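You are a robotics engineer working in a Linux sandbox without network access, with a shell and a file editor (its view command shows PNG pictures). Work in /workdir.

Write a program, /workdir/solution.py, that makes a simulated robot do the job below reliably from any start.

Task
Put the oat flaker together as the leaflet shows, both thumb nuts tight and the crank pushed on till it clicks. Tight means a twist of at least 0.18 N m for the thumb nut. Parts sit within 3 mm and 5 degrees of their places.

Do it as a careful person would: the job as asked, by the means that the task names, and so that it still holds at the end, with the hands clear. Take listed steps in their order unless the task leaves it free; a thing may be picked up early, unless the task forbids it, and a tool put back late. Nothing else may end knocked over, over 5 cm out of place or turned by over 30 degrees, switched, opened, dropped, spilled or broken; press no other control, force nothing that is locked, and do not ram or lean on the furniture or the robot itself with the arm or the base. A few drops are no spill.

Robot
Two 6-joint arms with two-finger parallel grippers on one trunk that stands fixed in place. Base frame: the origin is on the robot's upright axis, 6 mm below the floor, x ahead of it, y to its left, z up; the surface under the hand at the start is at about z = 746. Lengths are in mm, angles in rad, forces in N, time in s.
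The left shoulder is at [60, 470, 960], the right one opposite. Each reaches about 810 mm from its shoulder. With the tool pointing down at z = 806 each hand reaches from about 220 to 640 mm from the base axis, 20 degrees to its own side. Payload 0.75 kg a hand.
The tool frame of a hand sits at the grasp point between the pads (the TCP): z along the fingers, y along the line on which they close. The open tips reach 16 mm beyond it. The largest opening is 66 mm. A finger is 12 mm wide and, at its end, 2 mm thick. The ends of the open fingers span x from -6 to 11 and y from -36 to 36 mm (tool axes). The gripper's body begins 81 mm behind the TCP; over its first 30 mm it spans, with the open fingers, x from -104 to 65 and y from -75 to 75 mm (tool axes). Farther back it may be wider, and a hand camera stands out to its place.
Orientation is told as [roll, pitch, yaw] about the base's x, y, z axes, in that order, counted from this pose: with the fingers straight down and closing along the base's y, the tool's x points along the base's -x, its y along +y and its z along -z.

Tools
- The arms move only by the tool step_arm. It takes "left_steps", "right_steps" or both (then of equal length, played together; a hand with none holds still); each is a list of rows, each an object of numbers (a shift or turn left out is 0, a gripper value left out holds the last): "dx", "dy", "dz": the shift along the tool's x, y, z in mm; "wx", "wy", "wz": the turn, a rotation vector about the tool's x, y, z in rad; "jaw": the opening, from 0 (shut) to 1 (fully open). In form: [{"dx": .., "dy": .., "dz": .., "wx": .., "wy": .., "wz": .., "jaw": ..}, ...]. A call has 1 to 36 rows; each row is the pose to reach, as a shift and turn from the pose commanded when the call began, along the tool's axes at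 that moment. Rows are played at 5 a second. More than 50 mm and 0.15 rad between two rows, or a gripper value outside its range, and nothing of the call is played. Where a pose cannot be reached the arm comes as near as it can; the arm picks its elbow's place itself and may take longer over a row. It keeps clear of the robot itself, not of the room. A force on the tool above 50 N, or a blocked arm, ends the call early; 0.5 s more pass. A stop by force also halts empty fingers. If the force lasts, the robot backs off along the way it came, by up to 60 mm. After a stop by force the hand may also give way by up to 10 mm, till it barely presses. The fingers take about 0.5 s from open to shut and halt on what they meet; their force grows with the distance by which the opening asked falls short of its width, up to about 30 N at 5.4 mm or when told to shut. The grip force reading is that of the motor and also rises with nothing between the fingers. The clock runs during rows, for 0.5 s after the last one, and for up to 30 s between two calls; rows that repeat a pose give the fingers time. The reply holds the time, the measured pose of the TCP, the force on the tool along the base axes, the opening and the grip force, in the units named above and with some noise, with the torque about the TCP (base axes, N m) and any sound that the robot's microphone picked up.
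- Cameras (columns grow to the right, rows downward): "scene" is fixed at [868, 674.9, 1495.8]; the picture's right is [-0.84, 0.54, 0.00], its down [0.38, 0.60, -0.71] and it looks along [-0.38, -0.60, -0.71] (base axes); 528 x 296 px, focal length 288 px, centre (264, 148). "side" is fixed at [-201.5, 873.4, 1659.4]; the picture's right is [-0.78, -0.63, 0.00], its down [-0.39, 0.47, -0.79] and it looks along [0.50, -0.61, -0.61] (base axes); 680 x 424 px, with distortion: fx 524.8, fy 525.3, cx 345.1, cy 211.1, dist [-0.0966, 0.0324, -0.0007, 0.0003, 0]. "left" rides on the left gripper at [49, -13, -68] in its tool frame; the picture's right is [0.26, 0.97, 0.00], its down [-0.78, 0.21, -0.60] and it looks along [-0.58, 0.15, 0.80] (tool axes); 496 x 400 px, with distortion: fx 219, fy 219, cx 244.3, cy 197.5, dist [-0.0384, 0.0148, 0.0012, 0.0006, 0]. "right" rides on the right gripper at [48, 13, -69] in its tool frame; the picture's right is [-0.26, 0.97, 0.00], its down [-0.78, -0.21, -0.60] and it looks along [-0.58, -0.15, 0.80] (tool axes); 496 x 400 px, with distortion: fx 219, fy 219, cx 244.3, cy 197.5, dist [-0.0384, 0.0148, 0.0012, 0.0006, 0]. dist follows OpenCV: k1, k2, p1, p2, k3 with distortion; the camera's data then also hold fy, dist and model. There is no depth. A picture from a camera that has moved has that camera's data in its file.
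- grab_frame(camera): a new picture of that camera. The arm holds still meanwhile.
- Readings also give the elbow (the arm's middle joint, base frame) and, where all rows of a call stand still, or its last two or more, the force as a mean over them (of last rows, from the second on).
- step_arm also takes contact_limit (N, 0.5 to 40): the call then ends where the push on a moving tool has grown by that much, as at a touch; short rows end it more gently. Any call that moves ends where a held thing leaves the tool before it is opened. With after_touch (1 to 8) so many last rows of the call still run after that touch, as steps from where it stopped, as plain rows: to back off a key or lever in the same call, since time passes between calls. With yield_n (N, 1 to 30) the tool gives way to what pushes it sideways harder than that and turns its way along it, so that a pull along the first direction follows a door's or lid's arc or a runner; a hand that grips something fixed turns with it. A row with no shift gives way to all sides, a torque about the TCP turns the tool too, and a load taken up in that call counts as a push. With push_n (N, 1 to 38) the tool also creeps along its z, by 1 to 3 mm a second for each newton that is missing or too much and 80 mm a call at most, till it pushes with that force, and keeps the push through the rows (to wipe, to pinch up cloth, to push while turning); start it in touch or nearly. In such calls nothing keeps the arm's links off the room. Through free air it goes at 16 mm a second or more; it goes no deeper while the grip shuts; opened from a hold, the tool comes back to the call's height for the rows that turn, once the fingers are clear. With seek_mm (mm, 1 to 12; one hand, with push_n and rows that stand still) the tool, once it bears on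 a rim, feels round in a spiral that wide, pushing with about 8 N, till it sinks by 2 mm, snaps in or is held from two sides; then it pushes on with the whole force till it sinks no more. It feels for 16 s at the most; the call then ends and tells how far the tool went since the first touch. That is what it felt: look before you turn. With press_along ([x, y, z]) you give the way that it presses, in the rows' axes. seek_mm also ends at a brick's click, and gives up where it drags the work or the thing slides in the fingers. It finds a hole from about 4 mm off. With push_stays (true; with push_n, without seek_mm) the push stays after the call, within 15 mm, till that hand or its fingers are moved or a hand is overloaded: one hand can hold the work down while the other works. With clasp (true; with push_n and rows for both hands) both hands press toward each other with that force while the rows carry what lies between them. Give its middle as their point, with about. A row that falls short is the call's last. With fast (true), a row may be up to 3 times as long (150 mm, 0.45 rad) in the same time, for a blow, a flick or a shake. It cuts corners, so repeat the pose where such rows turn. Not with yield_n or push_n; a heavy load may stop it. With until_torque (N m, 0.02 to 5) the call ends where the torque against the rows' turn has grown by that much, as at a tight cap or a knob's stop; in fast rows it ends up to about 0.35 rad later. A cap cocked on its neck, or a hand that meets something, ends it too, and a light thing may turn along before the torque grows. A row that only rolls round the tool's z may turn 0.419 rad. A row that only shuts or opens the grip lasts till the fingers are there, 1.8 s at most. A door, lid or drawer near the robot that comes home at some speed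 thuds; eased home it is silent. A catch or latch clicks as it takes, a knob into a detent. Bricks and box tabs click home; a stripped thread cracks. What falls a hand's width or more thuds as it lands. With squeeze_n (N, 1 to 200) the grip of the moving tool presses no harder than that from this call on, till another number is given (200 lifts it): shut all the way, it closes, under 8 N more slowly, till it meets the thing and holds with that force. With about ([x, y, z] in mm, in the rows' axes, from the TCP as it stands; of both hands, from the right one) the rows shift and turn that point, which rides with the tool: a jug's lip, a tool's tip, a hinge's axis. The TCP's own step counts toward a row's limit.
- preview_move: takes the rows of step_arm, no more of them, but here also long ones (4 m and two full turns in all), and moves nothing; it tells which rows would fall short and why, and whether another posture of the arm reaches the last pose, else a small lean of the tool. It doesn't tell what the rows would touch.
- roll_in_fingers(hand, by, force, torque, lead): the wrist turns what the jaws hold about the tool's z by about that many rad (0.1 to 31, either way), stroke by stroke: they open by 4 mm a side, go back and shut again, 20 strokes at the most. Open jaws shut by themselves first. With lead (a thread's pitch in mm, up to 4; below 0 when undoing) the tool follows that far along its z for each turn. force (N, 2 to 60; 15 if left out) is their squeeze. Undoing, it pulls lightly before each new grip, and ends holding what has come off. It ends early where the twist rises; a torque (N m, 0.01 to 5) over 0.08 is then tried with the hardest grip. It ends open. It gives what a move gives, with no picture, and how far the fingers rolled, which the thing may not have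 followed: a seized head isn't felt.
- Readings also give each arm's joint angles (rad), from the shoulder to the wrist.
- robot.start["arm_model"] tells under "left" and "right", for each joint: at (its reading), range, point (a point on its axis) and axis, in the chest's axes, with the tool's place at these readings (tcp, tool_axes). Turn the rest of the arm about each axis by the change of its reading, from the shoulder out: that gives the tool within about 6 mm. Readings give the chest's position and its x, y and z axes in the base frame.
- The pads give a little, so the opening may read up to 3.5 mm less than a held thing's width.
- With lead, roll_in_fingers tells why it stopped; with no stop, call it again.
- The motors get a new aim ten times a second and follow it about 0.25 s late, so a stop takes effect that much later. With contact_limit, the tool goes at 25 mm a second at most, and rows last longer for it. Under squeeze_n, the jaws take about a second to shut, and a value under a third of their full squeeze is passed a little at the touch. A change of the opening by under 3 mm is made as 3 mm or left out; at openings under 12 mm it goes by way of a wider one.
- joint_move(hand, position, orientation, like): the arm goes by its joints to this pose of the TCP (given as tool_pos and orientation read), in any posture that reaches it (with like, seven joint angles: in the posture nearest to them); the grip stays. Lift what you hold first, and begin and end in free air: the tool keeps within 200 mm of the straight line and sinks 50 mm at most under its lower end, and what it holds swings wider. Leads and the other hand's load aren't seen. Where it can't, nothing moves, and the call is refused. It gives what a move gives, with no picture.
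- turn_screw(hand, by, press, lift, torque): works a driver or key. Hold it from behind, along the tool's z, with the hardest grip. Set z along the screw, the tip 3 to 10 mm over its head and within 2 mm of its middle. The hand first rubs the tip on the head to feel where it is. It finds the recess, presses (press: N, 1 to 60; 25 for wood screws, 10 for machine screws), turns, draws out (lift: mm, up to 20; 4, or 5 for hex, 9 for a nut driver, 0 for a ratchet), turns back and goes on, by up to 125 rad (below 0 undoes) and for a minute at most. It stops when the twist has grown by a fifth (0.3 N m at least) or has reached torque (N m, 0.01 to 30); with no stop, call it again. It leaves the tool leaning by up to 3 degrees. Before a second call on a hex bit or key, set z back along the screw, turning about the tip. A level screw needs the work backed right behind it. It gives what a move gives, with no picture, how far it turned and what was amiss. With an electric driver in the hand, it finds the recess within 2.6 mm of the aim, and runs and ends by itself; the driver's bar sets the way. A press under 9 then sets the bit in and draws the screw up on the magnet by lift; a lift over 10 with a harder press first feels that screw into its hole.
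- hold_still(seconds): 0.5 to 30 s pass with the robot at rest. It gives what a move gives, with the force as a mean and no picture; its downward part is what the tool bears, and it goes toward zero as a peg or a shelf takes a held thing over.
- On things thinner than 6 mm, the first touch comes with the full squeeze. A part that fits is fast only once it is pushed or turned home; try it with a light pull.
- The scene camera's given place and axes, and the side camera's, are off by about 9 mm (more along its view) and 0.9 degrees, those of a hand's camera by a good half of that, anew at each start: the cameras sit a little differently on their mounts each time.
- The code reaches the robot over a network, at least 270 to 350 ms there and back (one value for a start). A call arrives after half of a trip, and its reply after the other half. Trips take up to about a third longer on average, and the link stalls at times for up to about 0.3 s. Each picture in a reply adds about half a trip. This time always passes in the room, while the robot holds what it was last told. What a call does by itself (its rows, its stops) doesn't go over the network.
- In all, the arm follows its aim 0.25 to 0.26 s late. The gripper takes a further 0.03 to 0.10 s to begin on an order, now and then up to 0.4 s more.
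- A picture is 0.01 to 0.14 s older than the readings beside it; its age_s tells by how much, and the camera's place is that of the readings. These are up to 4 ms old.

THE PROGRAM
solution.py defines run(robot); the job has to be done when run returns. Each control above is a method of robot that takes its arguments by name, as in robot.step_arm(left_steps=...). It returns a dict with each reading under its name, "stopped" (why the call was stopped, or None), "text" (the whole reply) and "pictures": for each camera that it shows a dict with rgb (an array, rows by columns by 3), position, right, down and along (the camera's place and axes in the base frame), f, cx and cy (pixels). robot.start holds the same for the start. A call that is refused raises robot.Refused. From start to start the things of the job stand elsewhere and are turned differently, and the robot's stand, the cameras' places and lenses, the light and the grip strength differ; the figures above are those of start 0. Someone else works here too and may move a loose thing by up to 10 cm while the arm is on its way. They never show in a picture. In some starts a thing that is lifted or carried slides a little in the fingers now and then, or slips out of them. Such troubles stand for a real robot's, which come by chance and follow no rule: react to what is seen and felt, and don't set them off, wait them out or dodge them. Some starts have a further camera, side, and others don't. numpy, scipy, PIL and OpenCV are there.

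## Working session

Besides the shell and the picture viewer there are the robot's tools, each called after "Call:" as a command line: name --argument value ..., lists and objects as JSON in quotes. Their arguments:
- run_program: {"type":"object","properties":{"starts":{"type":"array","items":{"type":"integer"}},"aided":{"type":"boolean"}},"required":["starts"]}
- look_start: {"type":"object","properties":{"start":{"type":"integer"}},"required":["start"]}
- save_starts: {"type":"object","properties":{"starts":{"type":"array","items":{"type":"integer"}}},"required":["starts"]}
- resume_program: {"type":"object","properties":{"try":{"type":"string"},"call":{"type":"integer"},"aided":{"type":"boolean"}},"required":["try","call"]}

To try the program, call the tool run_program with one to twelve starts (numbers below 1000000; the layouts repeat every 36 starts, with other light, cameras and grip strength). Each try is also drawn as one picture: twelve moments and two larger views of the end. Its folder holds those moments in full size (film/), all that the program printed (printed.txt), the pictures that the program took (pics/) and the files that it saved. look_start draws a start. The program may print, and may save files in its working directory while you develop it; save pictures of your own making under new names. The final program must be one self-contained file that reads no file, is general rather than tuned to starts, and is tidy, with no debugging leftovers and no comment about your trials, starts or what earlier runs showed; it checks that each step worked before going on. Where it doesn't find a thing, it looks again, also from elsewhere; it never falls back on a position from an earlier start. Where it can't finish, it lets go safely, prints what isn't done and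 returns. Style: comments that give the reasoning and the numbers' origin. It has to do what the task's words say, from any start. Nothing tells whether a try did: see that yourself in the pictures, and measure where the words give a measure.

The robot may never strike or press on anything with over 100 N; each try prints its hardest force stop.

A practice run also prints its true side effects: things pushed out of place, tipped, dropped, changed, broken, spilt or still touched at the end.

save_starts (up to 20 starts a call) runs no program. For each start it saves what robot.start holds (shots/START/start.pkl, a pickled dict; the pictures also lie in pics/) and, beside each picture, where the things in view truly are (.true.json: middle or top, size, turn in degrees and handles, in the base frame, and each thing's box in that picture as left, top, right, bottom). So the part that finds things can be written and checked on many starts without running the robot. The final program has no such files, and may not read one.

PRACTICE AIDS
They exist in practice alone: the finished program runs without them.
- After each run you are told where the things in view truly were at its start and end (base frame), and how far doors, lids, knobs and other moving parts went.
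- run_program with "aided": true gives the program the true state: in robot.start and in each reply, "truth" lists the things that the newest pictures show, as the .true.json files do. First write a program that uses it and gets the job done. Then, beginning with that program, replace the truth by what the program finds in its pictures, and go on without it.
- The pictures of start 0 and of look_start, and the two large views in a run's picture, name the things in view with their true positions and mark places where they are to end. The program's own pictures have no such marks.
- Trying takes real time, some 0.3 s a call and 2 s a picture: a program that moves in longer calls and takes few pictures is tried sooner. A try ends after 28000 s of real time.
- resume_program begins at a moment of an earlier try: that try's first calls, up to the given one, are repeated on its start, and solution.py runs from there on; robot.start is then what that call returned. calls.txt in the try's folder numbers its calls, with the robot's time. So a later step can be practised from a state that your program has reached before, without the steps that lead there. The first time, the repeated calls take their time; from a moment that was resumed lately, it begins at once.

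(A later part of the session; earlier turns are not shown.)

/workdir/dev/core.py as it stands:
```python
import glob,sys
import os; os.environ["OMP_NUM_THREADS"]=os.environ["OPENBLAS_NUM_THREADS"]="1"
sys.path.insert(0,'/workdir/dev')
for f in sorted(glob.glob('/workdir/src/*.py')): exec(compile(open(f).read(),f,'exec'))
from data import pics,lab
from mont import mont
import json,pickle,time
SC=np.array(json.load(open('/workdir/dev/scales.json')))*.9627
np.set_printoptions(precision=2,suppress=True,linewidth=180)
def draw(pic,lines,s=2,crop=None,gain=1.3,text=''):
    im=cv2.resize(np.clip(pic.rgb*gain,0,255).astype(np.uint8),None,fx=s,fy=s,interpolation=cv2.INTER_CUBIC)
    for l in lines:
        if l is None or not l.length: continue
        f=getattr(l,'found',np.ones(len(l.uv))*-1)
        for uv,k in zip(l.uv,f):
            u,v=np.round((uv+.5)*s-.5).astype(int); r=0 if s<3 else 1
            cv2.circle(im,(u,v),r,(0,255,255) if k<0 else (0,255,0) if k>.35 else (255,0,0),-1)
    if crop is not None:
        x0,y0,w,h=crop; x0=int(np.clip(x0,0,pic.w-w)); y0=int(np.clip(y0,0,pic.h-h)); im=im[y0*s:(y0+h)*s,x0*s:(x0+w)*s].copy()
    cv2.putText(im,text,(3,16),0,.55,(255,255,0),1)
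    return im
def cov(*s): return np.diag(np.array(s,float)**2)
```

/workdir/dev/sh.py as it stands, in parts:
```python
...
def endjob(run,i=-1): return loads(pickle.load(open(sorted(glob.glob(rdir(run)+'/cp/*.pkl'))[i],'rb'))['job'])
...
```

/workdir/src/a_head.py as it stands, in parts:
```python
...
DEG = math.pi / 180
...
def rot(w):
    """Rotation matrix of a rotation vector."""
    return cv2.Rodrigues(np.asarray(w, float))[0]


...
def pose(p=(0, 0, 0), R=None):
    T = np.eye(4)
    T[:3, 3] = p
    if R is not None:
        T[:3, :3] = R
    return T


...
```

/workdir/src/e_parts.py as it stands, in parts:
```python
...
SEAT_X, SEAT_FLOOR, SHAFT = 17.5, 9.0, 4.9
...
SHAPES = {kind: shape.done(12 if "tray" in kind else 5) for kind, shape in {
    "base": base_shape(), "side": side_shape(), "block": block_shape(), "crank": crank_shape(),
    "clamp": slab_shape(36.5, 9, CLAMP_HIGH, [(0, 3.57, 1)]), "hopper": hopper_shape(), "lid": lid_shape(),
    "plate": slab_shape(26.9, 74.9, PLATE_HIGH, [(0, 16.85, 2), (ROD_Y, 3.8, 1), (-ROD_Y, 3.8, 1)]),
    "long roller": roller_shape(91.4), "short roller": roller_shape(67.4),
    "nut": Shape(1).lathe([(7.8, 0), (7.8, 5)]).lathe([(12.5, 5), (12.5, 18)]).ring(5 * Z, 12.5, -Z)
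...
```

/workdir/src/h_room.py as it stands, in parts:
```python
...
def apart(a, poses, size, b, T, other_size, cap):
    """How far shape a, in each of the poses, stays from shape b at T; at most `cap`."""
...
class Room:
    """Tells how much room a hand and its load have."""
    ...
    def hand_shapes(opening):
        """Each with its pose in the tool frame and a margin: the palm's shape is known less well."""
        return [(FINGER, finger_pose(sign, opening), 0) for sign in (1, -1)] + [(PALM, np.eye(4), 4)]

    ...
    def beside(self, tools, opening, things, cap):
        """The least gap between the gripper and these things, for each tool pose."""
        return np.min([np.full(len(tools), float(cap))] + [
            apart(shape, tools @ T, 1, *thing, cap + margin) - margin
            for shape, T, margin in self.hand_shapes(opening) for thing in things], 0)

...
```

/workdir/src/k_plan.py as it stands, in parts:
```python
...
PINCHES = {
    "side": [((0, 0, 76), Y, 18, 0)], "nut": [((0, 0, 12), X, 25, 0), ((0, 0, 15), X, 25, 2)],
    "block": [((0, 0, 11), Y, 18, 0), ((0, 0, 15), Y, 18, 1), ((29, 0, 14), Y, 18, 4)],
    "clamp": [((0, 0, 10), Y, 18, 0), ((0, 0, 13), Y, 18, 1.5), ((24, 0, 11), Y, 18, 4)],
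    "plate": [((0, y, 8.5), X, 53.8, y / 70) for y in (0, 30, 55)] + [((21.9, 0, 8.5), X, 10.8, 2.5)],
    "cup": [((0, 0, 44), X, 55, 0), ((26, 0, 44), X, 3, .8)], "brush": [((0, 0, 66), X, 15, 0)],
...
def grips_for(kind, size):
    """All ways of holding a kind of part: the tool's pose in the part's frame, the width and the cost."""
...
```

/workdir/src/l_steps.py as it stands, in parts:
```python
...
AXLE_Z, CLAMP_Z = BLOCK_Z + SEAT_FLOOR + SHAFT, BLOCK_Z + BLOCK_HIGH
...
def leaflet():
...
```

```bash
cd /workdir && cat src/g_search.py; grep -n "class Match" -A22 src/c_picture.py
```

```text
# ---------------------------------------------------------------- finding things anywhere

# A part's colour, the least share of its outline's inside that shows it, and the share of its
# edges that a picture usually shows (the polished rollers mirror what they lie on).
LOOKS = {"base": ("warm", .6, .7), "side": ("warm", .6, .62), "plate": ("warm", .6, .85), "block": ("pale", .5, .6),
         "clamp": ("dark", .4, .75), "nut": ("warm", .5, .75), "cup": ("blue", .05, .57), "brush": ("warm", .2, .6),
         "lid": ("warm", .6, .6), "hopper": ("grey", .4, .66), "long roller": ("grey", .6, .45),
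         "short roller": ("grey", .6, .45), "crank": ("warm", .3, .62), "left tray": ("green", .3, .75),
         "right tray": ("green", .3, .75)}


def colours(pic):
    """How well each pixel fits each colour, from 0 to 1; the table's grey sets the white balance."""
    logs = np.log(cv2.GaussianBlur(pic.rgb.astype(np.float32), (0, 0), 1) + 8)
    red, blue, light = logs[..., 0] - logs[..., 1], logs[..., 2] - logs[..., 1], logs.mean(2)
    table = (np.abs(red) < .15) & (np.abs(blue) < .25) & (light > np.percentile(light, 55))
    if table.sum() > 500:
        red, blue = red - np.median(red[table]), blue - np.median(blue[table])
        light = light - np.median(light[table])

    def over(value, limit, width=.1):
        return np.clip((value - limit) / width + .5, 0, 1).astype(np.float32)

    found = {"warm": over(red - blue, .36, .15) * over(red, .0), "blue": over(blue - red, .3, .15) * over(blue, .05),
             "green": over(-red - blue, .2, .1) * over(-red, .09) * over(-blue, .0)}
    grey = np.clip(1 - sum(found.values()), 0, 1)
    return dict(found, grey=grey, pale=grey * over(light, -.8, .4), dark=grey * over(-light, .6, .4))


class View:
    """A picture with the place of its camera, in which things can be sought later."""

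    def __init__(self, belief, hand, pic):
        self.belief, self.pic, self.colour = belief, pic, colours(pic)
        self.camera = belief.camera(hand)
        self.back, self.leads = inv(self.camera), {}
        self.robot = belief.covers(hand, [body for body in belief.bodies if not body.hand])

    def covers(self, but=()):
        return self.robot + [(b.shape, self.back @ b.T, self.belief.size, 1.0) for b in self.belief.bodies
                             if not b.hand and b not in but and "tray" not in b.kind]

    def shows(self, points, covers):
        """Which of these points, in the camera's frame, are in the picture with nothing in front."""
        free = self.pic.inside(self.pic.project(points)) & (points[:, 2] > 20)
        for shape, T, size, margin in covers:
            back = inv(T)
            free[free] = ~shape.hides(back[:3, 3] / size, carry(back, points[free]) / size, margin - 1)
        return free

    def lookup(self, layer, points, *first):
        uv = np.rint(self.pic.project(points)).astype(int)
        inside = self.pic.inside(uv, 1) & (points[..., 2] > 20)
        return layer[(*first, uv[..., 1] * inside, uv[..., 0] * inside)] * inside

    def unexplained(self):
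        """1 where neither the robot nor a known thing is in the picture."""
        grid = np.mgrid[4:self.pic.h - 4:4, 4:self.pic.w - 4:4]
        free = self.shows(self.pic.rays(np.c_[grid[1].ravel(), grid[0].ravel()]) * 900, self.covers())
        return cv2.resize(free.reshape(grid[0].shape).astype(np.float32), (self.pic.w, self.pic.h))

    def guesses(self, kind, rest, spots, yaws, free):
        """Rough poses with their scores: `rest` turned by one of the yaws and set on one of the spots."""
        shape, size, (colour, least, _) = SHAPES[kind], self.belief.size, LOOKS[kind]
        paint, found = self.colour[colour] * free, []
        # a first sieve: about the spot there is the colour, table or tray, and edges of all directions
        middles = carry(self.back, spots + carry(rest, shape.middle * size))
        width = 1 + int(2 * shape.radius * self.pic.f[0] / max(self.camera[2, 3] - spots[0, 2], 100))
        edges = np.array([cv2.dilate(layer * free, np.ones((width, width))) for layer in self.pic.nearness(4)[::2]])
        ground = cv2.blur(self.colour["pale"] + self.colour["green"], (width + 20, width + 20))
        likely = cv2.blur(paint, (width, width)) * (edges.min(0) > .15) * (ground > .2)
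        spots = spots[self.lookup(likely, middles) > least / 12]
        # which edges show changes little within a tile
        tiles = np.unique(spots[:, :2] // max(100, shape.radius), axis=0, return_inverse=True)[1].ravel()
        for tile, yaw in itertools.product(np.unique(tiles), yaws):
            here = spots[tiles == tile]
            T = self.back @ level(here.mean(0), yaw) @ rest
            shifts = ((here - here.mean(0)) @ self.back[:3, :3].T)[:, None].astype(np.float32)
            inside = self.lookup(paint, shifts + carry(T, shape.filling[:24] * size).astype(np.float32)).mean(1)
            here, shifts, inside = (a[inside > .6 * least] for a in (here, shifts, inside))
            if len(here):
                eye = inv(T)[:3, 3] / size
                p, run, weight, _ = shape.seen_from(eye)
                total = np.cumsum(weight * np.linalg.norm(np.cross(run, unit(p - eye)), axis=1))
                pick = np.searchsorted(total, (np.arange(48) + .5) / 48 * total[-1])
                pick = pick[~shape.hides(eye, p[pick])]
                q = shifts + carry(T, p[pick] * size).astype(np.float32)
                tangent = self.pic.project(q + (run[pick] @ T[:3, :3].T).astype(np.float32)) - self.pic.project(q)
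                bins = np.rint(np.arctan2(tangent[..., 0], -tangent[..., 1]) / math.pi * Picture.BINS).astype(int)
                edges = self.lookup(self.pic.nearness(6 if shape.radius > 100 else 4), q, bins % Picture.BINS)
                # a long thing's ends count as much as its flanks, which any straight edge would match
                t = unit(tangent[len(here) // 2])
                edges = edges @ (t @ np.linalg.inv(t.T @ t + np.eye(2)) * t).sum(1) / 2
                score = edges + .4 * np.minimum(inside / min(1, 1.7 * least), 1)
                found += [(score[i], level(here[i], yaw) @ rest) for i in np.argsort(-score)[:4] if score[i] > .4]
        return found

    def match(self, shape, T, P, but=(), tries=2):
        """Matches a shape that is near T, P being the covariance of that pose."""
        R, prior = both(self.back[:3, :3]), np.eye(7) * self.belief.doubt("size")[0] ** 2
        prior[:6, :6] = R @ P @ R.T
        return Match(self.pic, shape, self.back @ T, self.belief.size, prior, self.covers(but), tries)

    def paint(self, kind, match, but=()):
        """The share of a match's inside that has the part's colour, of what nothing hides."""
        points = carry(match.T, SHAPES[kind].filling * match.size)
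        points = points[self.shows(points, self.covers(but))]
        return self.lookup(self.colour[LOOKS[kind][0]], points).mean() if len(points) else 0.0

    def streaks(self, T, y):
        """How clearly something runs along a roller's axis at y: only the long shaft reaches beyond 70 mm."""
        middle = carry(self.back @ T, np.array([[0, y - 4, 0], [0, y, 0], [0, y + 4, 0]]) * self.belief.size)
        if not self.shows(middle, self.covers()).all():
            return []
        uv = self.pic.project(middle)
        normal = np.tile(unit(uv[2] - uv[0])[::-1] * [1, -1], (3, 1))
        return self.pic.peaks(uv, normal, np.zeros(3), SHAFT * self.pic.f[0] / middle[1, 2])[1][:, :2].mean(1)


def distinct(shape, scored, most):
    """The best poses that differ in more than a symmetry of the shape."""
    kept, clouds = [], []
    for _, T in sorted(scored, key=lambda s: -s[0]):
        cloud = carry(T, shape.filling)
        if all(np.linalg.norm(cloud[:30, None] - other, axis=2).min(1).mean() > 2.5 + shape.radius / 12
               for other in clouds):
            kept.append(T)
            clouds.append(cloud)
            if len(kept) == most:
                break
    return kept


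class Sighting:
    """A thing's pose as several views have it together, and how well they bear it out.

    A look-alike in one picture, such as a nut for the brush seen from above, fails in the others.
    """

    CAMERA = np.diag(np.array([1.2, 1.2, 1.2, .004, .004, .004]) ** 2)  # what the arm's play leaves open

    def __init__(self, kind, T, spread, views, but=()):
        self.kind, shape, P, tally = kind, SHAPES[kind], np.diag(np.square(spread)), [np.zeros(3)]
        for view in views:
            match = view.match(shape, T, P + self.CAMERA, but)
            if match.seen > .2:
                # a view counts by how much of the thing it shows
                tally.append(min(match.seen, 1) ** 2 * np.array([1, match.all_round, view.paint(kind, match, but)]))
                if match.share > .6 * LOOKS[kind][2]:
                    R = both(view.camera[:3, :3])
                    info = R @ match.info[:6, :6] @ R.T
                    info = np.linalg.solve(np.eye(6) + info @ self.CAMERA, info)
                    P = np.linalg.solve(np.eye(6) + P @ info, P)
                    T = nudge(T, P @ info @ gap(view.camera @ match.T, T))
        self.T, self.weight = T, np.sum(tally, 0)[0]
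        self.share, self.paint = np.sum(tally, 0)[1:] / max(self.weight, 1e-6)
        # little seen is little proof
        self.merit = (self.share / LOOKS[kind][2] - .17 / max(self.weight, .1)) * (self.paint > LOOKS[kind][1])
        if "roller" in kind:
            ends = [np.mean([b for view in views for b in view.streaks(T, y)] or [np.nan]) for y in (-81, 81)]
            if ends[1] > .5 or (ends[0] < .5 if kind == "long roller" else ends[0] > .5):
                self.merit = 0


def spots_about(centre, half, step):
    grid = np.mgrid[-half[0]:half[0] + 1:step, -half[1]:half[1] + 1:step].reshape(2, -1).T
    return carry(centre, np.c_[grid, np.zeros(len(grid))])


172:class Match:
173-    """The pose and size of a shape that best explain a picture's edges, given a prior with covariance P.
174-
175-    `share` is the part of the expected edge length that was found; `all_round` is the like, but
176-    low unless edges of all directions were.  `seen` is the part that nothing hides.  `info` and
177-    `pull` are the picture's own say (inverse covariance and gradient) at the pose found.
178-    """
179-
180-    NOISE = 1.6  # px, as if each pixel of edge were that far off: neighbours err together, by about 0.3 px
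181-
182-    def __init__(self, pic, shape, T, size, P, covers=(), tries=4):
183-        self.share = self.all_round = self.length = self.seen = self.surprise = 0.0
184-        self.merit, self.T, self.size = -np.inf, T, size
185-        line = Outline(pic, shape, T, size, covers)
186-        if line.length < 25:
187-            return
188-        values, vectors = np.linalg.eigh(P)
189-        root = vectors * np.sqrt(np.maximum(values, 1e-14))
190-        starts = [np.zeros(7)]
191-        if np.sqrt(((line.J @ root) ** 2).sum(1).mean()) > 1.5:
192-            starts += list(line.guesses(root, np.random.default_rng(0), tries))
193-        for z in starts:
194-            if np.abs(line.J @ root @ z).max() > 8:
```

```bash
cd /workdir/dev && cat > t26.py <<'E'
from sh import *
job=endjob('022_start7',1); B=job.belief; R=job.room; S=job.scout
base=S.base.T
for k in (.92,1.0):
 B.x[B.slots['size']]=k
 things=[(SHAPES[s.kind],base@pose(s.seat*k),k) for s in leaflet()[:14] if s.kind!='long roller']+[(S.base.shape,base,k)]
 for x,y in ((-1,-5),(0,-5),(0,-6.5),(0,-8),(1,-7),(1,-9),(2,-9)):
    PINCHES['crank']=[((x,y,0),Z,21.6,0)]; out=[]
    for G,w,c in grips_for('crank',k):
        if G[0,2]>0 or G[1,0]>0 or not .2<G[1,2]<.9: continue
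        ys=np.arange(-82,-60.9,.5)
        T=np.array([base@pose(np.array([-SEAT_X,m,AXLE_Z])*k,rot(-90*DEG*Y))@G for m in ys])
        g=R.beside(T,w-2,things,5)>0
        own=min(apart(s,(G@U)[None],1,SHAPES['crank'],np.eye(4),k,5)[0] for s,U,m in Room.hand_shapes(w+8)[:2])
        out.append('%2.0f:%.1f(%.1f)'%(math.asin(G[1,2])/DEG,ys[np.argmin(np.r_[g,0])-1] if g[0] else np.nan,own))
    print(k,x,y,*out)
E
python t26.py
```

```text
0.92 -1 -5 23:-76.0(0.8) 15:-80.0(2.5)
0.92 0 -5 23:-76.0(1.5) 15:-80.0(3.1)
0.92 0 -6.5 15:-78.5(1.9)
0.92 0 -8 15:-77.0(0.6)
0.92 1 -7 23:-74.0(0.5) 15:-78.0(1.6)
0.92 1 -9
0.92 2 -9 15:-76.0(0.7)
1.0 -1 -5 23:-75.5(1.5) 15:nan(3.0)
1.0 0 -5 23:-75.5(1.9) 15:nan(3.0)
1.0 0 -6.5 23:-74.0(1.0) 15:nan(2.6)
1.0 0 -8 15:nan(1.2)
1.0 1 -7 23:-73.5(1.1) 15:nan(2.5)
1.0 1 -9 15:nan(0.8)
1.0 2 -9 15:nan(1.0)
```

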